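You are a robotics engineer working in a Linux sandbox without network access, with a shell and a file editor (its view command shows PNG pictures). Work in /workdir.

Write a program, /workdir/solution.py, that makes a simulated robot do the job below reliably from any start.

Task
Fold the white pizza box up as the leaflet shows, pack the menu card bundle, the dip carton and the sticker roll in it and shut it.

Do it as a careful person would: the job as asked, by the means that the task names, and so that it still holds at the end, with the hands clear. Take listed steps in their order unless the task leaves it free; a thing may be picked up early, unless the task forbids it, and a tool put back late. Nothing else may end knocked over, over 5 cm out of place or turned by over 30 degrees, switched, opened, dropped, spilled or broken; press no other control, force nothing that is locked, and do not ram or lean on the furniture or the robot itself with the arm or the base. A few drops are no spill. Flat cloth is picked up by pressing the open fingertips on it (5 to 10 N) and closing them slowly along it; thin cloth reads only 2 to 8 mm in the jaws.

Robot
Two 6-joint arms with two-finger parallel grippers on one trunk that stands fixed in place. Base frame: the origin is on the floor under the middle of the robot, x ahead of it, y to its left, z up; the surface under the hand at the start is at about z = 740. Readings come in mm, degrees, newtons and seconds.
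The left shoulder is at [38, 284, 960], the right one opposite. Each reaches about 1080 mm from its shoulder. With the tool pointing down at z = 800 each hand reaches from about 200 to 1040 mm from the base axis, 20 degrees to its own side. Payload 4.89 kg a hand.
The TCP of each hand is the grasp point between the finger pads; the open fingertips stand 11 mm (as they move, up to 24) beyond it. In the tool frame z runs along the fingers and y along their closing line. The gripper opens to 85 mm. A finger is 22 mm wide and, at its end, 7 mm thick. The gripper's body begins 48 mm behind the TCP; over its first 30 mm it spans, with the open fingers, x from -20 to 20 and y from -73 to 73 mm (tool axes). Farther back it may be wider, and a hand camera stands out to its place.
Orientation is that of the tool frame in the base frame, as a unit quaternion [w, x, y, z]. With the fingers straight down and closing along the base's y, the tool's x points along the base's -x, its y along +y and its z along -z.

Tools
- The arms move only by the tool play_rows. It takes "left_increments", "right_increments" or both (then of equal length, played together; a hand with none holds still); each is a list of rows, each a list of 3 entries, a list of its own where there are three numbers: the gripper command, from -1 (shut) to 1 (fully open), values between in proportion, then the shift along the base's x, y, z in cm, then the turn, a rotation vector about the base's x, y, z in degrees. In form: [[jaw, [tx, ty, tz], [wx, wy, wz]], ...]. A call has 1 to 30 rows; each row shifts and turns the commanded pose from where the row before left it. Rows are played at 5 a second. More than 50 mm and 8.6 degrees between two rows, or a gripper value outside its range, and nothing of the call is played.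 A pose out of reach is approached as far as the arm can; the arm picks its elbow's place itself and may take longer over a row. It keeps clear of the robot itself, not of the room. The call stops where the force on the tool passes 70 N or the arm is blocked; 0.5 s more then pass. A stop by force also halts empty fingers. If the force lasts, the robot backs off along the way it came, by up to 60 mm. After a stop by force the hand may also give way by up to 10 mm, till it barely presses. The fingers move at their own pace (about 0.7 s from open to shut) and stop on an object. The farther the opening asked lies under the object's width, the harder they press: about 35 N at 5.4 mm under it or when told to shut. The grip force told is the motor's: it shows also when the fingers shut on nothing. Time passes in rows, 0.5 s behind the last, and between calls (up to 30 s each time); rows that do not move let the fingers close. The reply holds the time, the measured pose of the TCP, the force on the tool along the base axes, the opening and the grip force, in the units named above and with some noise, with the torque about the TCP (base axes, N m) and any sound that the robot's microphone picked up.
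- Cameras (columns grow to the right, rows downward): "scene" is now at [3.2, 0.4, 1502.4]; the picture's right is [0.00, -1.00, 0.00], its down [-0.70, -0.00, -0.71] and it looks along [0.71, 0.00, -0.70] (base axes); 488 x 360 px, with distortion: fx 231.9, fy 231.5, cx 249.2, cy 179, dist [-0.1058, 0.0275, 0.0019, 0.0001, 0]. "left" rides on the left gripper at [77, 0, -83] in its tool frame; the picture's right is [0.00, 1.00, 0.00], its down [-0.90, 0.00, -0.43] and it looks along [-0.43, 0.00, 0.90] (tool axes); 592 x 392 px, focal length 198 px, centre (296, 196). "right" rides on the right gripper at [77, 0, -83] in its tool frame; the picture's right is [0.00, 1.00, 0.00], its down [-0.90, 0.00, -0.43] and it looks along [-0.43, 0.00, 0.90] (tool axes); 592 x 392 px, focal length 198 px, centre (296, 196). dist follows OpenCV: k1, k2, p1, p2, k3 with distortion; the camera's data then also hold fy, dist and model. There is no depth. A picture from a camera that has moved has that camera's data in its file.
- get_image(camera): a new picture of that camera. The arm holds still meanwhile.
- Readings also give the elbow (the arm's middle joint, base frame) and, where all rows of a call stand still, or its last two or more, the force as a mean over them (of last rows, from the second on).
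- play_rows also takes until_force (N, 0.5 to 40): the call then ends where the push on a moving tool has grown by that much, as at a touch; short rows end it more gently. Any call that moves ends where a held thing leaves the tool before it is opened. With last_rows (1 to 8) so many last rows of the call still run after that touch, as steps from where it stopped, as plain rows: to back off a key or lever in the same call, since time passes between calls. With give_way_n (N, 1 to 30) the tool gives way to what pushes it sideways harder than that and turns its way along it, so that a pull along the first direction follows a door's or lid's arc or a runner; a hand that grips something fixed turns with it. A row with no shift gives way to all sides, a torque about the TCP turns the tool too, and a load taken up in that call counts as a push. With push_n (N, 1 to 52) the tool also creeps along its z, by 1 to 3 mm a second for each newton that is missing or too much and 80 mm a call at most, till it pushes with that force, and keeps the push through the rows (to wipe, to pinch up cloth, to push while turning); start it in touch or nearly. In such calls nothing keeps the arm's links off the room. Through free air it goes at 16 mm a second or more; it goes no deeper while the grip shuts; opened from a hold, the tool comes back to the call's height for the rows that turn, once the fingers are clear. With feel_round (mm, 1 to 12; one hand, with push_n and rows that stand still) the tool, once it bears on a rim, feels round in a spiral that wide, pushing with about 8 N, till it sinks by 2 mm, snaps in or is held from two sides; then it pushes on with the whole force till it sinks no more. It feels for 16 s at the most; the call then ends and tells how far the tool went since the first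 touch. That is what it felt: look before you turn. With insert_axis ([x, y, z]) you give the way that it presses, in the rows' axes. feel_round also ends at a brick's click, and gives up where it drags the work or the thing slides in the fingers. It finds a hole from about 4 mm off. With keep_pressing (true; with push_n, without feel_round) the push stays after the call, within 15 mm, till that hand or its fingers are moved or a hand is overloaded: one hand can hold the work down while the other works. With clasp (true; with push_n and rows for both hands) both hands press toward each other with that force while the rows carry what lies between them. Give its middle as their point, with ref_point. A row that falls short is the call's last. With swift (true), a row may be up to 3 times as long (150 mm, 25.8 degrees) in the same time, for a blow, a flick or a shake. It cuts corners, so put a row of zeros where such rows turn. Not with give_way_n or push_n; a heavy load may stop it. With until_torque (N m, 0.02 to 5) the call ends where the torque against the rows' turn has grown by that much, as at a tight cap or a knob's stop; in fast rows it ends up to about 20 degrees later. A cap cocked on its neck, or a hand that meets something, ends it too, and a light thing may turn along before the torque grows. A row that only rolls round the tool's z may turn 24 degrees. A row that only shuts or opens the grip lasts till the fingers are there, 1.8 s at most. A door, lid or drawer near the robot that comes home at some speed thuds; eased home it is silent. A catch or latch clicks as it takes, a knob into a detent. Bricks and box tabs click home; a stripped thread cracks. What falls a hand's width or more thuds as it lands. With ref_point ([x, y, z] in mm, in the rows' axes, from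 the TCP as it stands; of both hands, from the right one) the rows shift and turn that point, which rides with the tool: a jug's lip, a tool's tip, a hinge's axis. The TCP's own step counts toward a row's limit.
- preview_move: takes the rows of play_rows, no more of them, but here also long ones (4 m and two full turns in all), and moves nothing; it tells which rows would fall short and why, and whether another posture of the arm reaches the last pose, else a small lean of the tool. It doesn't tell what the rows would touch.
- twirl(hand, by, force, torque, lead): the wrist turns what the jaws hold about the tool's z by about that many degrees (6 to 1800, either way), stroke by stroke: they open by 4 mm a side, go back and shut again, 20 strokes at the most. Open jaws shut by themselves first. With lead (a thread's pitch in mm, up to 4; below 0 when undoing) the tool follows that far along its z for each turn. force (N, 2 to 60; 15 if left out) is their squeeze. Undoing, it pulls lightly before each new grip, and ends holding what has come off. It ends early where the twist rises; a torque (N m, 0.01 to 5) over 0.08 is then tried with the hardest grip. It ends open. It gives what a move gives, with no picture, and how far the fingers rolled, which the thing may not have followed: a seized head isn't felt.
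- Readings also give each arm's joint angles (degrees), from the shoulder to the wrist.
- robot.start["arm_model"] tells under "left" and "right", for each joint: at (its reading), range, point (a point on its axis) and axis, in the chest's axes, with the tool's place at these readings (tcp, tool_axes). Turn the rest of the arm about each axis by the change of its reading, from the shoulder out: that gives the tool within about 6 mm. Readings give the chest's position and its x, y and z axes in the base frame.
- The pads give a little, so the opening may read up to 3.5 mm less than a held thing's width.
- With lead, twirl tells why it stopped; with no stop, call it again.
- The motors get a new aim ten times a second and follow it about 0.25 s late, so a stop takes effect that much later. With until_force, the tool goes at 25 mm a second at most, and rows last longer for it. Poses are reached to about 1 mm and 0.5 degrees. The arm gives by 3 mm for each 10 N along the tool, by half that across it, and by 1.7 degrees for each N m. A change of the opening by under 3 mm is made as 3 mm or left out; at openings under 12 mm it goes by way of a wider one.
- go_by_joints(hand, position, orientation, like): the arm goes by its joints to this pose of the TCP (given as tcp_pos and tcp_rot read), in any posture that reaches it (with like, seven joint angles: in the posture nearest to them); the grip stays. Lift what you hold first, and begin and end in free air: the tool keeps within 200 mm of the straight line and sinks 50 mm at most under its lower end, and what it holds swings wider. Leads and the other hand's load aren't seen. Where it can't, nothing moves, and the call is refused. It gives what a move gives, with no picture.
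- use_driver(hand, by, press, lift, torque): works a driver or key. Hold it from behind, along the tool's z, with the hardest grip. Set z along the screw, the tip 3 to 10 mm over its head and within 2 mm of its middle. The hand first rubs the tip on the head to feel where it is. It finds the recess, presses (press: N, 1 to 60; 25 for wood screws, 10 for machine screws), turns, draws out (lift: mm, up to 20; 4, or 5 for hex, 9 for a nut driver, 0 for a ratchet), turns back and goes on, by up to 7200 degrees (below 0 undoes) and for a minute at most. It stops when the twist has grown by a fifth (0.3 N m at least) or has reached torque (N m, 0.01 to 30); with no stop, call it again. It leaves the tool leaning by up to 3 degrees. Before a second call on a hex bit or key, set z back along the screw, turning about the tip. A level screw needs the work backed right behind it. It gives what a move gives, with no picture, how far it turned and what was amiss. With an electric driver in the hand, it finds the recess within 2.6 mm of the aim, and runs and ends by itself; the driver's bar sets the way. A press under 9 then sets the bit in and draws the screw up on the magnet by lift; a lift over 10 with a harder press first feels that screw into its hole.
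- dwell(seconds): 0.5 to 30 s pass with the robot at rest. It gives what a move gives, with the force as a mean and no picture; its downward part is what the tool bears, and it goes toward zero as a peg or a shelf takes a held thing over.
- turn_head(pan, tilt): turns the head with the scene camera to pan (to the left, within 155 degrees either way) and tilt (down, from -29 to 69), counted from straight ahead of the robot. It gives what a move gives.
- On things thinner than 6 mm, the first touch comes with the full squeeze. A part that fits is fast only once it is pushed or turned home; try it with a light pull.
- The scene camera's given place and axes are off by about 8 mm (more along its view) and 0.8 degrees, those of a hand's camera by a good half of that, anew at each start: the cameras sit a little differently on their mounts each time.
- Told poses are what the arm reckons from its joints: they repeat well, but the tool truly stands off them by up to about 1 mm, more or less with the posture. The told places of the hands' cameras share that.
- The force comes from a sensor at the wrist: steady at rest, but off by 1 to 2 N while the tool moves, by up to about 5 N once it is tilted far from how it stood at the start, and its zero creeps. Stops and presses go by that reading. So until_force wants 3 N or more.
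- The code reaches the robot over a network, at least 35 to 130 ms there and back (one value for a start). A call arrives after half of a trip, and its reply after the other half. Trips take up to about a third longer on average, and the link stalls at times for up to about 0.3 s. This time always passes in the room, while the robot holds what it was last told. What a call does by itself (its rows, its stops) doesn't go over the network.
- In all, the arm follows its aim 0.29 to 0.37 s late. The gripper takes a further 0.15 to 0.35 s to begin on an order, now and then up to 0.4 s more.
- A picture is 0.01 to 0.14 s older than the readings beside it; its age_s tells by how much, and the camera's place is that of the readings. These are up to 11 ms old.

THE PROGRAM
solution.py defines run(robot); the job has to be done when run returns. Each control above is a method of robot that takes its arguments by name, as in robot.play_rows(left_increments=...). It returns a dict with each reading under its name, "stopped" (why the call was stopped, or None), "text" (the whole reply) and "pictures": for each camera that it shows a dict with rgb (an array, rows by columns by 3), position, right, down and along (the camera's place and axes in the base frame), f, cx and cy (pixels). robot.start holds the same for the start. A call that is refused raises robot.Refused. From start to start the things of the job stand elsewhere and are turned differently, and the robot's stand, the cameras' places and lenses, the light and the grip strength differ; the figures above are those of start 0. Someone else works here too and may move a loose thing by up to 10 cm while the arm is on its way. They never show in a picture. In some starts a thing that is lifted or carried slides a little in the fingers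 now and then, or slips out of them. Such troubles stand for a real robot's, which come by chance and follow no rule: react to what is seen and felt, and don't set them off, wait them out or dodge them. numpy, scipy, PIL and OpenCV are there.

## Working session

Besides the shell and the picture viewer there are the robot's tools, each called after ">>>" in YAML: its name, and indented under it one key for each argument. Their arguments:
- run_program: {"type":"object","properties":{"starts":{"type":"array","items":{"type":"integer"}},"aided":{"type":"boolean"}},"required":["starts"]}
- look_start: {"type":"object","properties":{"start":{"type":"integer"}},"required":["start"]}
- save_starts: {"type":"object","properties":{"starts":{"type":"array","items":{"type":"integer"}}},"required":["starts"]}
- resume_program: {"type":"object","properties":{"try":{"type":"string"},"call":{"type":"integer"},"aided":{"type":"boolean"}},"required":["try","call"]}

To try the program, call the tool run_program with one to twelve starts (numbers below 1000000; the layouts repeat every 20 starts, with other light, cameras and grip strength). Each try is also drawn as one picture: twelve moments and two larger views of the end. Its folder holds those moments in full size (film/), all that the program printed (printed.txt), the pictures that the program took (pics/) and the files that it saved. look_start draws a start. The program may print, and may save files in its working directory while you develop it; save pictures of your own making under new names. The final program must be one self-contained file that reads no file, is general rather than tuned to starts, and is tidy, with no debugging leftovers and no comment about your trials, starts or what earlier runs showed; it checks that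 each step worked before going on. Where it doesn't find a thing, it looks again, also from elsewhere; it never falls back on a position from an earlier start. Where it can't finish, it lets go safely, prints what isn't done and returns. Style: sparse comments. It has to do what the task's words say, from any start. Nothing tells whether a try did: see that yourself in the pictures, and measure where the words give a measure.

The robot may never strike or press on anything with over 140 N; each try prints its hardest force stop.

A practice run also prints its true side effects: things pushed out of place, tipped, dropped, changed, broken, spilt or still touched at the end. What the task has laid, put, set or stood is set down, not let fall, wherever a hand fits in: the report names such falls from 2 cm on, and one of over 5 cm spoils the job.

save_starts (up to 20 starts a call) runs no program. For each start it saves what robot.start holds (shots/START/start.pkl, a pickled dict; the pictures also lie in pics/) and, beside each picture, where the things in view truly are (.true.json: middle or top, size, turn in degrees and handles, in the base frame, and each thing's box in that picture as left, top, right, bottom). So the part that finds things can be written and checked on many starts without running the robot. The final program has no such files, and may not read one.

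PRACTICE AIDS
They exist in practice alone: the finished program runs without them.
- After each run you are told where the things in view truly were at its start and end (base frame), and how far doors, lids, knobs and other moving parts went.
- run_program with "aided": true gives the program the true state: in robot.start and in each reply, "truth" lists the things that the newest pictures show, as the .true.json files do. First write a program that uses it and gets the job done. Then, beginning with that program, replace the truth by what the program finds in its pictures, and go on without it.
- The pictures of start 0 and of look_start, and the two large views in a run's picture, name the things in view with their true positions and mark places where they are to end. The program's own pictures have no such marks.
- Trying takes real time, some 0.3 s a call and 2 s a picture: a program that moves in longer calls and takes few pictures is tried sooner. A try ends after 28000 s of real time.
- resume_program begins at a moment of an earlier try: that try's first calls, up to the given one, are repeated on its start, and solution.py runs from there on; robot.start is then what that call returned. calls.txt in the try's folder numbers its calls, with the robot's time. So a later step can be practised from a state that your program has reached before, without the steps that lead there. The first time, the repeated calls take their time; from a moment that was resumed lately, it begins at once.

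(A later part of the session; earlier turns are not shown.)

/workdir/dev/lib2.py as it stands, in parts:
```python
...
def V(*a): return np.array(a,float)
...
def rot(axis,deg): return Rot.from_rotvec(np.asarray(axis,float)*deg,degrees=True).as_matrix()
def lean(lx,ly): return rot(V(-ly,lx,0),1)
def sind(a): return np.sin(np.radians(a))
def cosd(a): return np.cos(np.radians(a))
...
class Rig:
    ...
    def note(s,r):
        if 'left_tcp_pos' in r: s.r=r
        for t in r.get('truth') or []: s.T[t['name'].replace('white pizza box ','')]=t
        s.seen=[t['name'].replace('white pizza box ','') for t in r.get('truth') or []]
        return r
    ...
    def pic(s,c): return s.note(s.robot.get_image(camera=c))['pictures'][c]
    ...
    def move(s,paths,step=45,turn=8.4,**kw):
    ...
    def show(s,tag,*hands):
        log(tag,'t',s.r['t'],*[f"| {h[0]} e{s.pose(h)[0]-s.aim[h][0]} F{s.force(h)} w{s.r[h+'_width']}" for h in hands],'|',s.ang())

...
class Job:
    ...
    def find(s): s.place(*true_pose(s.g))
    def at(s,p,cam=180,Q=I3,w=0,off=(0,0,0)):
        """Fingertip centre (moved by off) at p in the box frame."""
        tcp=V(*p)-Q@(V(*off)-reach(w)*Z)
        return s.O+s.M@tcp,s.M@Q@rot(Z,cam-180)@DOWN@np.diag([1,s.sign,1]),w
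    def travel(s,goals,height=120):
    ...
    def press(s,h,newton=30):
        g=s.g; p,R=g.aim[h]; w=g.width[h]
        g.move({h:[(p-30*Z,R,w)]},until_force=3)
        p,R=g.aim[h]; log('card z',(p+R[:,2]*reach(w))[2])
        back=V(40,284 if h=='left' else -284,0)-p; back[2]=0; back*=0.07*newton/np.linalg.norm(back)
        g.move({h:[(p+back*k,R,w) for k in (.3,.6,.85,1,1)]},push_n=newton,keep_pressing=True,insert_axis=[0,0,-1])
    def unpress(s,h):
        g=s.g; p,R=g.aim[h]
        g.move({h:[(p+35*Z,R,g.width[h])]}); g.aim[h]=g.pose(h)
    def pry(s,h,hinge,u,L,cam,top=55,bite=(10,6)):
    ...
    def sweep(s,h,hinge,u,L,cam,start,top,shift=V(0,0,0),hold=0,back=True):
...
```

```bash
cd /workdir; dev/last
```

```text
/workdir/runs/034_start16
ready t 80.6 | box 657 1 741 2.0 0
bite t 86.0 | l e[-0.3 5. 0.7] F[-0.6 16.4 3.1]  657 1 741 2.0 0 lf=-1
pried t 91.4 | l e[0.2 1.1 4.3] F[-1. 6.5 9.3]  657 1 741 2.0 0 lid=60 lf=-1
let t 93.1 | l e[ 0.3 -0.5 -0.1] F[ 0.1 -0.1 -0.2]  657 1 741 2.0 0 lid=20 lf=-1
rest t 96.7 | l e[ 0.3 -0.5 -0. ] F[ 0.2 -0.2 -0.2]  657 1 741 2.0 0 lid=20 lf=-1
slid t 99.3 | l e[-0.3 -0.3 0.2] F[ 0.1 0.6 -0.4]  657 1 741 2.0 0 lid=9 lf=-1
up t 101.8 | l e[-0.1 -0.4 -0.1] F[ 0. 0.3 -0.5]  657 1 741 2.0 0 lid=9
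off t 103.8 | l e[ 0.7 -0.1 0.3] F[ 0.2 0.3 -0.4]  657 1 741 2.0 0 lid=9 lf=-1
rest t 108.4 | l e[ 0.8 -0.3 0.4] F[ 0.1 0. -0.4]  657 1 741 2.0 0 lid=9 lf=-1
rest t 113.0 | l e[ 0.8 -0.3 0.4] F[ 0.1 0. -0.2]  657 1 741 2.0 0 lid=9 lf=-1
up t 115.3 | l e[ 0. -0.7 -0.1] F[ 0.1 0.6 -0.1]  657 1 741 2.0 0 lid=9
held t 118.9 | l e[ 0.1 -0.6 0. ] F[ 0. 0.7 -0.5]  657 1 741 2.0 0 lid=9
held t 122.5 | l e[ 0.1 -0.6 0. ] F[ 0.1 0.8 -0.2]  657 1 741 2.0 0 lid=9
held t 126.0 | l e[ 0.1 -0.6 0. ] F[ 0.2 0.5 -0.3]  657 1 741 2.0 0 lid=9
off t 128.0 | l e[ 0.4 -0.1 0.1] F[ 0.3 0. -0.3]  657 1 741 2.0 0 lid=9 lf=-1
rest t 132.6 | l e[ 0.5 -0.1 0.1] F[ 0. -0.1 -0.1]  657 1 741 2.0 0 lid=9 lf=-1
rest t 137.1 | l e[ 0.5 -0.1 0.1] F[ 0. 0. -0.2]  657 1 741 2.0 0 lid=9 lf=-1
down t 143.8 | r e[0. 0. 0.] F[-0.2 -0.7 4.6] w85.7 | box 657 0 741 2.0 0 lid=9 lf=-1
dragged t 145.6 | r e[1. 0.4 0.1] F[ 0.8 -0.8 4.8] w85.3 | box 634 0 741 5.0 0 lid=10 lf=-1
down t 152.5 | r e[0. 0. 0.] F[-0.6 -0.6 5.3]  634 0 741 5.0 0 lid=10 lf=-1
dragged t 154.4 | r e[ 1.2 -0.4 0. ] F[ 1.9 -0.3 5.1]  611 -1 741 6.0 0 lid=10 lf=-1
down t 160.6 | r e[0. 0. 0.] F[-4. -2.9 13.3] w85.7 | box 611 -1 741 6.0 0 lid=10 lf=-1
dragged t 162.6 | r e[ 1.9 0.7 -0.3] F[ 4.1 -0.6 10.7] w86.3 | box 586 -1 741 10.0 0 lf=-1
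```

```bash
cd /workdir; cat > dev/e9.py <<'EOF'
def run(robot):
    j=Job(robot); g=j.g; g.width[j.L]=0; g.width[j.F]=0
    g.pic(j.L); g.pic('scene'); j.find(); g.show('ready')
    h=j.L; u=Y; Q=rot(np.cross(Z,u),4); H=V(0,144.5,1.5)
    def P2(a,r,deep=0): return j.at(H+(r*cosd(a)+1.5*sind(a))*u+(r*sind(a)-1.5*cosd(a)-deep)*Z,90,Q,0,-11*u)
    L=217
    g.move({h:[P2(35,L+25),P2(20,L+20),P2(12,L+10,25),P2(14,L-3,25)]+[P2(a,L-3,25) for a in (18,22,26,32,38,45)]}); g.show('slid',h)
    g.move({h:[P2(a,L,25) for a in (52,60,68,76,84,92,100)]+[P2(100,L,25)]*2}); g.show('up',h)
    g.move({h:[P2(a,L,25) for a in (80,60,45)]}); g.show('off',h)
    for k in range(2): g.note(robot.dwell(seconds=4)); g.show('rest',h)
    g.move({h:[P2(a,L,25) for a in (60,80,100)]+[P2(100,L,25)]*2}); g.show('up',h)
    for k in range(3): g.note(robot.dwell(seconds=3)); g.show('held',h)
    g.move({h:[P2(a,L,25) for a in (80,60,45)]}); g.show('off',h)
    for k in range(2): g.note(robot.dwell(seconds=4)); g.show('rest',h)
EOF
cat dev/lib2.py dev/e9.py > solution.py; sed -n 42,48p runs/034_start16/calls.txt
```

```text
42 93.1 s play_rows
43 96.7 s dwell
44 99.3 s play_rows
45 101.8 s play_rows
46 103.8 s play_rows
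47 108.4 s dwell
48 113.0 s dwell
```

>>> resume_program:
  try: "034_start16"
  call: 43
  aided: true

```text
start 16: the program ran to its end; ended at 138 s after 17 calls; force stops 0; side effects: pizza is still touched; pizza flap is still touched; picture: runs/035_start16/film.png
truly, at the start (base frame, mm): white pizza box middle [656.0, 1.0, 741.0], turned 2.0 degrees; menu card bundle middle [650.0, 486.0, 749.0], turned 155.0 degrees; white pizza box inside top [656.0, 3.0, 743.0], turned 2.0 degrees; dip carton middle [657.0, -266.0, 752.0], turned 23.0 degrees; sticker roll middle [626.0, -421.0, 751.0], turned 28.0 degrees; white pizza box inner wall middle [663.0, -176.0, 741.0], turned to -0.0 degrees (shut 90.0, open 0.0); white pizza box left lid wing middle [545.0, 232.0, 741.0], turned to 0.0 degrees (shut 90.0, open 0.0); white pizza box left back ear middle [539.0, 115.0, 741.0], turned to 0.0 degrees (shut 90.0, open 0.0); white pizza box lid middle [647.0, 232.0, 741.0], turned to 0.0 degrees (shut 90.0, open 0.0); white pizza box wall top middle [661.0, -147.0, 741.0], turned to -0.0 degrees (shut 90.0, open 0.0); white pizza box back wall middle [652.0, 120.0, 741.0], turned to -0.0 degrees (shut 90.0, open 0.0); white pizza box front wall middle [660.0, -117.0, 741.0], turned to -0.0 degrees (shut 90.0, open 0.0); white pizza box lid flap middle [643.0, 341.0, 741.0], turned to 0.0 degrees (shut 90.0, open 0.0); white pizza box left front ear middle [547.0, -120.0, 741.0], turned to -0.0 degrees (shut 90.0, open 0.0); white pizza box right lid wing middle [750.0, 240.0, 741.0], turned to 0.0 degrees (shut 90.0, open 0.0); white pizza box left side middle [543.0, -3.0, 741.0], turned to 0.0 degrees (shut 90.0, open 0.0)
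truly, at the end (base frame, mm): white pizza box middle [657.0, 1.0, 741.0], turned 2.0 degrees; menu card bundle middle [650.0, 486.0, 749.0], turned 155.0 degrees; white pizza box inside top [657.0, 3.0, 743.0], turned 2.0 degrees; dip carton middle [657.0, -266.0, 752.0], turned 23.0 degrees; sticker roll middle [626.0, -421.0, 751.0], turned 28.0 degrees; white pizza box lid flap middle [647.0, 285.0, 878.0], turned to -0.0 degrees (shut 90.0, open 0.0); white pizza box front wall middle [661.0, -117.0, 741.0], turned to 0.0 degrees (shut 90.0, open 0.0); white pizza box wall top middle [662.0, -147.0, 741.0], turned to -0.0 degrees (shut 90.0, open 0.0); white pizza box inner wall middle [663.0, -177.0, 741.0], turned to -0.0 degrees (shut 90.0, open 0.0); white pizza box right front ear middle [774.0, -113.0, 741.0], turned to 0.0 degrees (shut 90.0, open 0.0); white pizza box left front ear middle [548.0, -121.0, 741.0], turned to 0.0 degrees (shut 90.0, open 0.0); white pizza box lid middle [650.0, 207.0, 803.0], turned to 44.0 degrees (shut 90.0, open 0.0); white pizza box right side middle [770.0, 5.0, 741.0], turned to 0.0 degrees (shut 90.0, open 0.0); white pizza box left side middle [544.0, -3.0, 741.0], turned to 0.0 degrees (shut 90.0, open 0.0); white pizza box right lid wing middle [752.0, 213.0, 805.0], turned to -0.2 degrees (shut 90.0, open 0.0); white pizza box left lid wing middle [547.0, 206.0, 805.0], turned to -0.2 degrees (shut 90.0, open 0.0)
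truly, parts that move: white pizza box inner wall turns from 90 (shut) to 0 (open) degrees: -0 at the start, -0 to -0 on the way, -0 at the end; white pizza box left lid wing turns from 90 (shut) to 0 (open) degrees: 0 at the start, -0.2 to 0 on the way, -0.2 at the end; white pizza box left back ear turns from 90 (shut) to 0 (open) degrees: 0 at the start, 0 to 0 on the way, 0 at the end; white pizza box lid turns from 90 (shut) to 0 (open) degrees: 0 at the start, 0 to 96.6 on the way, 44 at the end; white pizza box wall top turns from 90 (shut) to 0 (open) degrees: -0 at the start, -0 to -0 on the way, -0 at the end; white pizza box back wall turns from 90 (shut) to 0 (open) degrees: -0 at the start, -0 to -0 on the way, -0 at the end; white pizza box front wall turns from 90 (shut) to 0 (open) degrees: -0 at the start, -0 to -0 on the way, 0 at the end; white pizza box lid flap turns from 90 (shut) to 0 (open) degrees: 0 at the start, -0.9 to 0 on the way, -0 at the end
```

```bash
cd /workdir; dev/last
```

```text
/workdir/runs/035_start16
ready t 96.7 | box 657 1 741 2.0 0 lid=20 lf=-1
slid t 100.3 | l e[-0.6 0.4 -0.1] F[ 0. 0.8 -0.5]  657 1 741 2.0 0 lid=45 lf=-1
up t 102.9 | l e[-0. 0.1 0.3] F[-0.2 0.9 -0.5]  657 1 741 2.0 0 lid=97
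off t 104.8 | l e[ 0.2 0.8 -0.2] F[0.1 0.4 0.3]  657 1 741 2.0 0 lid=44
rest t 109.4 | l e[-0.2 0.3 -0.2] F[-0.1 0.5 0.3]  657 1 741 2.0 0 lid=44
rest t 113.9 | l e[-0.2 0.3 -0.2] F[-0.3 0.6 0.3]  657 1 741 2.0 0 lid=44
up t 116.3 | l e[-0.5 0.4 0.3] F[-0.2 1.1 -0.2]  657 1 741 2.0 0 lid=96
held t 119.9 | l e[-0.5 0.6 0.4] F[-0.1 1. -0.1]  657 1 741 2.0 0 lid=96
held t 123.4 | l e[-0.5 0.6 0.4] F[0.1 0.8 0.1]  657 1 741 2.0 0 lid=96
held t 127.0 | l e[-0.5 0.6 0.4] F[ 0. 0.9 -0.3]  657 1 741 2.0 0 lid=96
off t 129.0 | l e[0. 0.1 0.1] F[0.3 0.2 0. ]  657 1 741 2.0 0 lid=44
rest t 133.6 | l e[0.4 0.2 0.2] F[ 0.3 0.3 -0.1]  657 1 741 2.0 0 lid=44
rest t 138.1 | l e[0.4 0.2 0.2] F[0.2 0.2 0.2]  657 1 741 2.0 0 lid=44
```

```bash
cd /workdir
cat > dev/e10.py <<'EOF'
def run(robot):
    j=Job(robot); g=j.g; g.width[j.L]=0; g.width[j.F]=0
    g.pic(j.L); g.pic('scene'); j.find()
    j.travel({j.F:j.at((0,200,15),180,lean(0,-25))})
    j.press(j.F,40); g.pic(j.L); j.find()
    j.pry(j.L,(0,317.7),Y,44,90)
    j.sweep(j.L,(0,317.7),Y,44,90,22,104,hold=4)
    j.travel({j.L:j.at((0,400,120),180)})
    j.unpress(j.F)
    j.travel({j.F:j.at((0,-10,15),180,lean(-10,-10))}); j.press(j.F,30); g.pic(j.L); j.find(); g.show('ready')
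    h=j.L; H=V(0,91.5,1.5)
    def P(a,w,up=0):
        R=rot(X,a); f=rot(X,58)@Y
        return j.at(H+R@(V(0,226.2,0)+f*(22+up)),180,R@rot(X,-32),w)
    j.travel({h:P(0,24,40)}); g.move({h:[P(0,24),P(0,24)]+[P(0,0)]*5}); g.show('pinch',h)
    for a in (20,40,60,75):
        g.move({h:[P(a-k,0) for k in (15,10,5,0)]}); g.show(f'a{a}',h)
    g.note(robot.dwell(seconds=4))
    g.move({h:[P(a,0) for a in (65,55,45,38)]+[P(38,30)]*4+[P(36,30,40)]}); g.pic('scene'); g.show('let',h)
    j.travel({h:j.at((0,380,150),180,lean(0,30),85)},220)
    j.unpress(j.F); g.pic(j.F); g.pic(j.L); j.find()
    j.travel({j.F:j.at((0,-88,65),180,lean(0,-45),0,-6.5*Y)}); j.press(j.F,25); g.pic(j.F); g.pic(j.L); j.find(); g.show('hold',j.F)
    def C(b,l,r,ln=30,out=0):
        R=rot(X,b); c=H+R@(53*Y+rot(X,l)@V(0,r,-1.5-out))
        return j.at(c,180,lean(0,ln),85,-49*Y)
    g.move({h:[C(15,0,200,40),C(15,0,160,40)]}); g.show('under',h)
    for b,l,r,ln in ((35,0,155,40),(50,0,150,40),(70,5,130,40),(85,10,105,35),(90,20,85,30),(90,35,78,30),(90,50,78,30)):
        g.move({h:[C(b,l,r,ln)]},step=15); g.show(f'c{b},{l}',h)
    g.pic('scene'); g.pic(j.F)
    p,R=g.aim[j.F]; g.move({j.F:[(p+14*Z,R,0),(p+20*Z,R,0),j.at((0,-150,100),180,lean(0,-45))]},step=10); g.pic(j.F); g.show('free',h)
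    for l in (60,67):
        g.move({h:[C(90,l,78)]},step=10); g.show(f'c{l}',h)
    g.pic('scene'); g.pic(j.F); g.show('end',h)
EOF
cat dev/lib2.py dev/e10.py > solution.py
```

```text
(no output)
```

>>> resume_program:
  try: "026_start16"
  call: 138
  aided: true

```text
start 16: the program ran to its end; ended at 349 s after 54 calls; force stops 0; side effects: pizza lid is still touched; picture: runs/036_start16/film.png
truly, at the start (base frame, mm): white pizza box middle [656.0, 1.0, 741.0], turned 2.0 degrees; menu card bundle middle [650.0, 486.0, 749.0], turned 155.0 degrees; white pizza box inside top [656.0, 3.0, 743.0], turned 2.0 degrees; dip carton middle [657.0, -266.0, 752.0], turned 23.0 degrees; sticker roll middle [626.0, -421.0, 751.0], turned 28.0 degrees; white pizza box inner wall middle [663.0, -176.0, 741.0], turned to -0.0 degrees (shut 90.0, open 0.0); white pizza box left lid wing middle [545.0, 232.0, 741.0], turned to 0.0 degrees (shut 90.0, open 0.0); white pizza box left back ear middle [539.0, 115.0, 741.0], turned to 0.0 degrees (shut 90.0, open 0.0); white pizza box lid middle [647.0, 232.0, 741.0], turned to 0.0 degrees (shut 90.0, open 0.0); white pizza box wall top middle [661.0, -147.0, 741.0], turned to -0.0 degrees (shut 90.0, open 0.0); white pizza box back wall middle [652.0, 120.0, 741.0], turned to -0.0 degrees (shut 90.0, open 0.0); white pizza box front wall middle [660.0, -117.0, 741.0], turned to -0.0 degrees (shut 90.0, open 0.0); white pizza box lid flap middle [643.0, 341.0, 741.0], turned to 0.0 degrees (shut 90.0, open 0.0); white pizza box left front ear middle [547.0, -120.0, 741.0], turned to -0.0 degrees (shut 90.0, open 0.0); white pizza box right lid wing middle [750.0, 240.0, 741.0], turned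 to 0.0 degrees (shut 90.0, open 0.0); white pizza box left side middle [543.0, -3.0, 741.0], turned to 0.0 degrees (shut 90.0, open 0.0)
truly, at the end (base frame, mm): white pizza box middle [659.0, -1.0, 741.0], turned 1.0 degrees; menu card bundle middle [650.0, 486.0, 749.0], turned 155.0 degrees; white pizza box inside top [659.0, 1.0, 743.0], turned 1.0 degrees; dip carton middle [633.0, -318.0, 752.0], turned 21.0 degrees; sticker roll middle [626.0, -421.0, 751.0], turned 28.0 degrees; white pizza box back wall middle [656.0, 91.0, 768.0], turned to 90.5 degrees (shut 90.0, open 0.0); white pizza box lid middle [658.0, 12.0, 831.0], turned to 64.9 degrees (shut 90.0, open 0.0); white pizza box right back ear middle [714.0, 89.0, 768.0], turned to 90.0 degrees (shut 90.0, open 0.0); white pizza box left back ear middle [599.0, 86.0, 768.0], turned to 90.0 degrees (shut 90.0, open 0.0); white pizza box lid flap middle [661.0, -86.0, 855.0], turned to 54.9 degrees (shut 90.0, open 0.0); white pizza box wall top middle [661.0, -89.0, 795.0], turned to 88.0 degrees (shut 90.0, open 0.0); white pizza box front wall middle [661.0, -92.0, 768.0], turned to 89.5 degrees (shut 90.0, open 0.0); white pizza box right lid wing middle [737.0, 2.0, 813.0], turned to 100.7 degrees (shut 90.0, open 0.0); white pizza box left lid wing middle [580.0, -2.0, 813.0], turned to 100.3 degrees (shut 90.0, open 0.0); white pizza box inner wall middle [661.0, -85.0, 769.0], turned to 91.2 degrees (shut 90.0, open 0.0); white pizza box right side middle [746.0, 2.0, 768.0], turned to 89.1 degrees (shut 90.0, open 0.0)
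truly, parts that move: white pizza box inner wall turns from 90 (shut) to 0 (open) degrees: -0 at the start, -0 to 91.2 on the way, 91.2 at the end; white pizza box left lid wing turns from 90 (shut) to 0 (open) degrees: 0 at the start, 0 to 171.1 on the way, 100.3 at the end; white pizza box left back ear turns from 90 (shut) to 0 (open) degrees: 0 at the start, 0 to 90 on the way, 90 at the end; white pizza box lid turns from 90 (shut) to 0 (open) degrees: 0 at the start, -0.9 to 64.9 on the way, 64.9 at the end; white pizza box wall top turns from 90 (shut) to 0 (open) degrees: -0 at the start, -0 to 88.1 on the way, 88 at the end; white pizza box back wall turns from 90 (shut) to 0 (open) degrees: -0 at the start, -0.1 to 90.5 on the way, 90.5 at the end; white pizza box front wall turns from 90 (shut) to 0 (open) degrees: -0 at the start, -0 to 89.5 on the way, 89.5 at the end; white pizza box lid flap turns from 90 (shut) to 0 (open) degrees: 0 at the start, 0 to 97.2 on the way, 54.9 at the end
```

```bash
cd /workdir; dev/last 'lfe|rfe|ls|rs|fw|iw|wt|lbe|rbe'
```

```text
/workdir/runs/036_start16
bite t 278.1 | l e[-0.4 8.3 1.3] F[-0.6 23.3 1.8]  660 3 742 2.0 0 llw=100 rlw=101
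pried t 280.0 | l e[-0.1 3.6 3. ] F[-0.5 10.8 7.1]  660 3 742 2.0 0 llw=100 lf=49 rlw=101
let t 281.2 | l e[-0.6 0.3 -0.1] F[ 0. -0.3 0. ]  660 3 742 2.0 0 llw=100 lf=21 rlw=101
top t 284.3 | l e[-0.5 1.6 0.4] F[-1.1 3.4 1.6]  660 3 742 2.0 0 llw=100 lf=97 rlw=101
held t 288.9 | l e[-0.4 1.4 0.4] F[-1. 2.9 1.2]  660 3 742 2.0 0 llw=100 lf=97 rlw=101
off t 290.4 | l e[-0.2 0.5 -0.2] F[ 0.1 0.1 -0.3]  660 3 742 2.0 0 llw=100 lf=55 rlw=101
ready t 301.2 | box 660 2 741 2.0 0 llw=100 lf=55 rlw=101
pinch t 306.4 | l e[-0.3 0.4 0.2] F[ 0.5 -1.1 3.2] w3.1 | box 660 2 741 2.0 0 llw=100 lf=57 rlw=101
a20 t 307.9 | l e[-0.3 0.1 -0.7] F[-0.3 -3.1 -2.5] w3.1 | box 660 3 741 2.0 0 bw=13 llw=100 lid=9 lf=56 rlw=101
a40 t 309.5 | l e[-0.7 0.1 -0.3] F[-0.3 -2.9 -3.6] w3.1 | box 660 3 741 2.0 0 bw=31 llw=100 lid=11 lf=55 rlw=101
a60 t 311.0 | l e[-0.7 1.3 -0.5] F[-2.2 -1.9 -3.1] w3.1 | box 660 3 741 2.0 0 bw=52 llw=100 lid=10 lf=55 rlw=101
a75 t 312.6 | l e[-0.6 1.6 -0.5] F[-0.4 -1.1 -0.9] w3.1 | box 659 3 741 2.0 0 bw=68 llw=100 lid=9 lf=56 rlw=101
let t 320.9 | l e[ 0. 1.3 -0. ] F[ 0.5 0. -0.4] w30.0 | box 660 3 741 2.0 0 bw=25 llw=100 lid=-1 lf=55 rlw=101
hold t 330.6 | r e[ 1.6 0.1 -2.3] F[-0.1 2. 24.2]  659 2 742 2.0 0 llw=100 lid=-1 lf=55
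under t 332.4 | l e[0.2 2.1 1.9] F[-1.6 6.5 9.4] w86.3 | box 659 2 742 2.0 0 llw=100 lid=-1 lf=55 rlw=101
c35,0 t 334.1 | l e[-0.6 1.1 -0.7] F[-0.3 1.8 -0.2] w85.3 | box 659 2 742 2.0 0 llw=100 lid=2 lf=55 rlw=101
c50,0 t 335.7 | l e[ 0. 0.4 -0.2] F[-0.6 1.9 -0.7] w85.3 | box 659 2 742 2.0 0 bw=49 llw=100 lid=4 lf=55 rlw=101
c70,5 t 337.8 | l e[-0.2 0.9 -0.4] F[-0.2 2.4 -0.2] w85.3 | box 659 2 742 2.0 1 bw=68 llw=100 lid=8 lf=55 rlw=101
c85,10 t 339.5 | l e[-0.2 0.7 -0.2] F[-0.4 2.3 0.2] w85.3 | box 659 2 742 2.0 0 bw=85 llw=100 lid=8 lf=55 rlw=101
c90,20 t 340.8 | l e[-0.2 1.4 0.4] F[-0.3 2.9 1.3] w85.3 | box 659 2 742 2.0 0 bw=90 llw=100 lid=17 rlw=101
c90,35 t 342.0 | l e[-0.3 1.1 -0.5] F[-0.4 2.2 1.8] w85.3 | box 659 2 742 2.0 0 bw=90 llw=100 lid=32 rlw=101
c90,50 t 343.1 | l e[ 0.2 1.1 -0.2] F[0.4 2.6 0.8] w85.3 | box 659 2 742 2.0 0 bw=90 llw=100 lid=48 lf=55 rlw=101
free t 346.3 | l e[ 0.2 1. -0.2] F[-0.6 1.7 0.9] w85.3 | box 659 1 741 1.0 0 bw=90 llw=100 lid=47 lf=55 rlw=101
c60 t 347.5 | l e[ 0.3 1.2 -0.6] F[0. 1.7 1.5] w85.3 | box 659 0 741 1.0 0 bw=90 llw=100 lid=58 lf=55 rlw=101
c67 t 348.4 | l e[-0.2 1. -0.3] F[0.7 1.4 1.9] w85.3 | box 659 0 741 1.0 0 bw=90 llw=100 lid=65 lf=55 rlw=101
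end t 348.4 | l e[-0.2 1. -0.3] F[0.7 1.4 1.9] w85.3 | box 659 -1 741 1.0 0 bw=90 llw=100 lid=65 lf=55 rlw=101
```

```bash
cd /workdir; ls; ls dev tmp runs | head -120
```

```text
dev
pics
runs
shots
solution.py
start0
tmp
dev:
arm.py
clear.py
e1.py
e10.py
e2.py
e3.py
e4.py
e5.py
e6.py
e7.py
e8.py
e9.py
last
lib0.py
lib1.py
lib2.py

runs:
002_start3
003_start3
004_start3
005_start3
006_start3
007_start3
008_start3
009_start3
010_start3
011_start3
012_start3
013_start16
014_start16
015_start16
016_start16
017_start16
018_start16
019_start16
020_start16
021_start16
022_start16
023_start16
024_start16
025_start16
026_start16
027_start16
028_start16
029_start16
030_start16
031_start16
032_start16
033_start16
034_start16
035_start16
036_start16

tmp:
a.png
b.png
c.png
geo.py
lay.py
m.png
mont.py
```

```bash
cd /workdir; cat dev/lib2.py; cat dev/e10.py; cat dev/last
```

```text
import numpy as np, cv2, time, pickle, builtins
from scipy.spatial.transform import Rotation as Rot
np.set_printoptions(precision=1,suppress=True,linewidth=200)
def log(*a):
    with open('log.txt','a') as f: builtins.print(*a,file=f)
HANDS=('left','right')
DOWN=np.diag([-1.,1,-1])
def V(*a): return np.array(a,float)
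X,Y,Z=np.eye(3)
I3=np.eye(3)
def rot(axis,deg): return Rot.from_rotvec(np.asarray(axis,float)*deg,degrees=True).as_matrix()
def lean(lx,ly): return rot(V(-ly,lx,0),1)
def sind(a): return np.sin(np.radians(a))
def cosd(a): return np.cos(np.radians(a))
def reach(w): return float(np.interp(w,[0,21,43,64,85],[24.5,24.6,22.8,18.6,11.5]))

class Rig:
    def __init__(s,robot):
        s.robot=robot; s.r=robot.start
        s.width={h:float(min(85,s.r[h+'_width'])) for h in HANDS}
        s.aim={h:s.pose(h) for h in HANDS}
        s.T={}; s.seen=[]; s.note(s.r)
    def note(s,r):
        if 'left_tcp_pos' in r: s.r=r
        for t in r.get('truth') or []: s.T[t['name'].replace('white pizza box ','')]=t
        s.seen=[t['name'].replace('white pizza box ','') for t in r.get('truth') or []]
        return r
    def pose(s,h):
        q=s.r[h+'_tcp_rot']
        return np.array(s.r[h+'_tcp_pos'],float),Rot.from_quat([*q[1:],q[0]]).as_matrix()
    def force(s,h): return np.array(s.r[h+'_force'])
    def pic(s,c): return s.note(s.robot.get_image(camera=c))['pictures'][c]
    def steps(s,h,path,step,turn):
        (p0,R0),out=s.aim[h],[]
        for p,R,w in path:
            v=Rot.from_matrix(R@R0.T).as_rotvec(degrees=True)
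            n=int(max(1,np.ceil(np.linalg.norm(p-p0)/step-1e-6),np.ceil(np.linalg.norm(v)/turn-1e-6)))
            out+=[(p0+(p-p0)*k/n,rot(v,k/n)@R0,w) for k in range(1,n+1)]
            p0,R0=p,R
        return out
    def move(s,paths,step=45,turn=8.4,**kw):
        todo={h:s.steps(h,p,step,turn) for h,p in paths.items()}
        n=max(map(len,todo.values()))
        todo={h:t+t[-1:]*(n-len(t)) for h,t in todo.items()}
        while n>0:
            rows={}
            for h,t in todo.items():
                rows[h+'_increments']=out=[]
                p0,R0=s.aim[h]
                for p,R,w in t[:30]:
                    out.append([w/42.5-1,((p-p0)/10).tolist(),Rot.from_matrix(R@R0.T).as_rotvec(degrees=True).tolist()])
                    p0,R0,s.width[h]=p,R,w
                s.aim[h]=(p0,R0)
            r=s.note(s.robot.play_rows(**rows,**kw))
            extra=[l for l in r['text'].split('\n') if not l.startswith(('left_','right_','t:','chest','head','left joints','right joints','stopped'))]
            if extra: log('  >>',extra)
            if r['stopped']:
                if 'until_force' not in kw: log('STOP',r['stopped'][:120])
                for h in todo: s.aim[h]=s.pose(h)
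                if 'held thing' in r['stopped']:
                    k=int(r['stopped'].split('row ')[1].split()[0])
                    return s.move({h:t[max(k-2,0):] for h,t in todo.items()},step,turn,**kw)
                return r['stopped']
            todo={h:t[30:] for h,t in todo.items()}; n-=30
        return None
    def ang(s):
        b=s.T.get('white pizza box')
        if not b: return ''
        return ' '.join(['box',*[str(int(v)) for v in b['centre']],str(b['yaw']),str(b['tilt'])]+[(''.join(w[0] for w in n.split()) if n!='lid' else n)+'=%.0f'%s.T[n]['now'] for n in sorted(s.seen) if abs(s.T[n].get('now',0))>0.6])
    def show(s,tag,*hands):
        log(tag,'t',s.r['t'],*[f"| {h[0]} e{s.pose(h)[0]-s.aim[h][0]} F{s.force(h)} w{s.r[h+'_width']}" for h in hands],'|',s.ang())

def true_pose(g):
    T=g.T; c=V(*T['white pizza box']['centre'][:2]); a=np.radians(T['white pizza box']['yaw'])
    M={'left side':(-86.5,0),'right side':(86.5,0),'front wall':(0,-91.5),'back wall':(0,91.5)}
    if abs(T.get('back wall',{'now':9})['now'])<1: M.update({'lid':(0,144.5),'lid flap':(0,317.7)})
    P=[(M[n],T[n]['pivot'][:2]) for n in M if n in g.seen]+[((0,0),c)]
    m,p=np.array([q[0] for q in P],float),np.array([q[1] for q in P],float)
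    dm,dp=m-m.mean(0),p-p.mean(0)
    if len(P)>2: a=np.arctan2((dm[:,0]*dp[:,1]-dm[:,1]*dp[:,0]).sum(),(dm*dp).sum())
    R=np.array([[np.cos(a),-np.sin(a)],[np.sin(a),np.cos(a)]])
    return (*(p.mean(0)-R@m.mean(0)),np.degrees(a))

class Job:
    def __init__(s,robot):
        s.g=Rig(robot); s.table=740.
        if 'white pizza box' not in s.g.T or 'back wall' not in s.g.T: [s.g.pic(c) for c in ('left','right','scene')]
        s.place(*true_pose(s.g))
    def place(s,x,y,yaw):
        s.O=V(x,y,s.table); s.M=rot(Z,yaw); s.sign=1 if cosd(yaw)>0 else -1
        s.M[:,0]*=s.sign
        s.L,s.F=HANDS[::s.sign]
    def find(s): s.place(*true_pose(s.g))
    def at(s,p,cam=180,Q=I3,w=0,off=(0,0,0)):
        """Fingertip centre (moved by off) at p in the box frame."""
        tcp=V(*p)-Q@(V(*off)-reach(w)*Z)
        return s.O+s.M@tcp,s.M@Q@rot(Z,cam-180)@DOWN@np.diag([1,s.sign,1]),w
    def travel(s,goals,height=120):
        paths={}
        for h,(p,R,w) in goals.items():
            p0,R0=s.g.aim[h]; z=s.table+25+height
            a0,a1=[np.degrees(np.arctan2(-r[1,0],-r[0,0])) for r in (R0,R)]
            t0,t1=[Rot.from_matrix(r@(rot(Z,a)@DOWN).T).as_rotvec(degrees=True) for r,a in ((R0,a0),(R,a1))]
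            u,v=V(*p0[:2],max(z,p0[2])),V(*p[:2],max(z,p[2]))
            n=int(max(1,np.ceil(np.linalg.norm(v-u)/45),np.ceil((abs(a1-a0)+np.linalg.norm(t1-t0))/8.4)))
            path=[(u,R0,s.g.width[h])] if u[2]>p0[2] else []
            path+=[(u+(v-u)*k,rot(t0+(t1-t0)*k,1)@rot(Z,a0+(a1-a0)*k)@DOWN,w) for k in np.arange(1,n+1)/n]
            paths[h]=path+[(p,R,w)]
        return s.g.move(paths)
    def press(s,h,newton=30):
        g=s.g; p,R=g.aim[h]; w=g.width[h]
        g.move({h:[(p-30*Z,R,w)]},until_force=3)
        p,R=g.aim[h]; log('card z',(p+R[:,2]*reach(w))[2])
        back=V(40,284 if h=='left' else -284,0)-p; back[2]=0; back*=0.07*newton/np.linalg.norm(back)
        g.move({h:[(p+back*k,R,w) for k in (.3,.6,.85,1,1)]},push_n=newton,keep_pressing=True,insert_axis=[0,0,-1])
    def unpress(s,h):
        g=s.g; p,R=g.aim[h]
        g.move({h:[(p+35*Z,R,g.width[h])]}); g.aim[h]=g.pose(h)
    def pry(s,h,hinge,u,L,cam,top=55,bite=(10,6)):
        g=s.g; hinge=V(*hinge,1.5); Q=rot(np.cross(Z,u),4)
        def P(a,r): return s.at(hinge+(r*cosd(a)+1.5*sind(a))*u+(r*sind(a)-1.5*cosd(a))*Z,cam,Q,0,-11*u)
        p,R,_=P(0,L+5); s.travel({h:(p+10*Z,R,0)})
        g.move({h:[(p-10*Z,R,0)]},until_force=3)
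        dz=(g.aim[h][0]-p)[2]-1; log('dz',dz)
        def P2(a,r):
            p,R,w=P(a,r); return p+dz*Z,R,w
        g.move({h:[P2(0,L-k) for k in (0,bite[0]/2,bite[0])]}); g.show('bite',h)
        g.move({h:[P2(a,L-np.interp(a,[15,55],bite)) for a in np.linspace(0,top,7)[1:]]}); g.show('pried',h)
        g.move({h:[P2(top*.8,L),P2(top*.55,L+8)]}); g.show('let',h)
    def sweep(s,h,hinge,u,L,cam,start,top,shift=V(0,0,0),hold=0,back=True):
        g=s.g; hinge=V(*hinge,1.5)
        def P(a,out=0):
            deep=np.interp(a,[30,90],[18,13]); r=L-deep*(a>90)
            c=hinge+(r*cosd(a)+1.5*sind(a)+out)*u+(r*sind(a)-1.5*cosd(a)-deep*(a<=90))*Z
            c[2]=max(c[2],4)
            return s.at(c+shift*np.clip((a-60)/50,0,1),cam,I3,0,-11*u)
        o=L*(1-cosd(start))+6
        g.move({h:[P(start,o)]+[P(a,np.interp(a,[start,80],[-3,0])) for a in np.linspace(start,top,int((top-start)/10)+2)]+[P(top)]}); g.show('top',h)
        while hold>0:
            s.g.note(s.g.robot.dwell(seconds=min(hold,30))); hold-=30
            if hold<=0: s.g.show('held',h)
        if not back: return
        p=P(70,8)
        g.move({h:[P(a) for a in np.linspace(top,95,4)[1:]]+[(p[0]+35*Z,*p[1:])]}); g.show('off',h)
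    def ear(s,h,side,end,wall=86,top=155):
        d=V(side*cosd(wall),0,sind(wall)); n=V(-side*sind(wall),0,cosd(wall)); base=V(side*86.5,end*88.2,1.5)
        def P(b,r=44,hgt=9):
            t=end*Y*cosd(b)+n*sind(b); out=end*Y*sind(b)-n*cosd(b)
            c=base+hgt*d+r*t+1.5*out
            o=out*[1,1,0]; o/=np.linalg.norm(o)
            return s.at(c+o*(11*abs(o[0])+9*abs(o[1])),180)
        p=P(-45,40,20); s.travel({h:p},70)
        s.g.move({h:[P(b,44,np.interp(b,[0,90],[20,9])) for b in np.linspace(-25,top,14)]+[P(top)]*8}); s.g.show('ear',h)
        q=P(top-50)
        s.g.move({h:[q,(q[0]+60*Z,*q[1:])]}); s.g.show('off',h)
def run(robot):
    j=Job(robot); g=j.g; g.width[j.L]=0; g.width[j.F]=0
    g.pic(j.L); g.pic('scene'); j.find()
    j.travel({j.F:j.at((0,200,15),180,lean(0,-25))})
    j.press(j.F,40); g.pic(j.L); j.find()
    j.pry(j.L,(0,317.7),Y,44,90)
    j.sweep(j.L,(0,317.7),Y,44,90,22,104,hold=4)
    j.travel({j.L:j.at((0,400,120),180)})
    j.unpress(j.F)
    j.travel({j.F:j.at((0,-10,15),180,lean(-10,-10))}); j.press(j.F,30); g.pic(j.L); j.find(); g.show('ready')
    h=j.L; H=V(0,91.5,1.5)
    def P(a,w,up=0):
        R=rot(X,a); f=rot(X,58)@Y
        return j.at(H+R@(V(0,226.2,0)+f*(22+up)),180,R@rot(X,-32),w)
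    j.travel({h:P(0,24,40)}); g.move({h:[P(0,24),P(0,24)]+[P(0,0)]*5}); g.show('pinch',h)
    for a in (20,40,60,75):
        g.move({h:[P(a-k,0) for k in (15,10,5,0)]}); g.show(f'a{a}',h)
    g.note(robot.dwell(seconds=4))
    g.move({h:[P(a,0) for a in (65,55,45,38)]+[P(38,30)]*4+[P(36,30,40)]}); g.pic('scene'); g.show('let',h)
    j.travel({h:j.at((0,380,150),180,lean(0,30),85)},220)
    j.unpress(j.F); g.pic(j.F); g.pic(j.L); j.find()
    j.travel({j.F:j.at((0,-88,65),180,lean(0,-45),0,-6.5*Y)}); j.press(j.F,25); g.pic(j.F); g.pic(j.L); j.find(); g.show('hold',j.F)
    def C(b,l,r,ln=30,out=0):
        R=rot(X,b); c=H+R@(53*Y+rot(X,l)@V(0,r,-1.5-out))
        return j.at(c,180,lean(0,ln),85,-49*Y)
    g.move({h:[C(15,0,200,40),C(15,0,160,40)]}); g.show('under',h)
    for b,l,r,ln in ((35,0,155,40),(50,0,150,40),(70,5,130,40),(85,10,105,35),(90,20,85,30),(90,35,78,30),(90,50,78,30)):
        g.move({h:[C(b,l,r,ln)]},step=15); g.show(f'c{b},{l}',h)
    g.pic('scene'); g.pic(j.F)
    p,R=g.aim[j.F]; g.move({j.F:[(p+14*Z,R,0),(p+20*Z,R,0),j.at((0,-150,100),180,lean(0,-45))]},step=10); g.pic(j.F); g.show('free',h)
    for l in (60,67):
        g.move({h:[C(90,l,78)]},step=10); g.show(f'c{l}',h)
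    g.pic('scene'); g.pic(j.F); g.show('end',h)
#!/bin/bash
d=$(ls -d /workdir/runs/* | tail -1); echo $d; cat $(find $d -name log.txt) | cut -c1-260 | sed -e 's/  */ /g' -e 's/w0.0 | box//' | grep -v -e '^dz' -e '^card' | if [ -z "$1" ]; then cat; else sed -E "s/ ($1)=[-0-9]+//g"; fi
```

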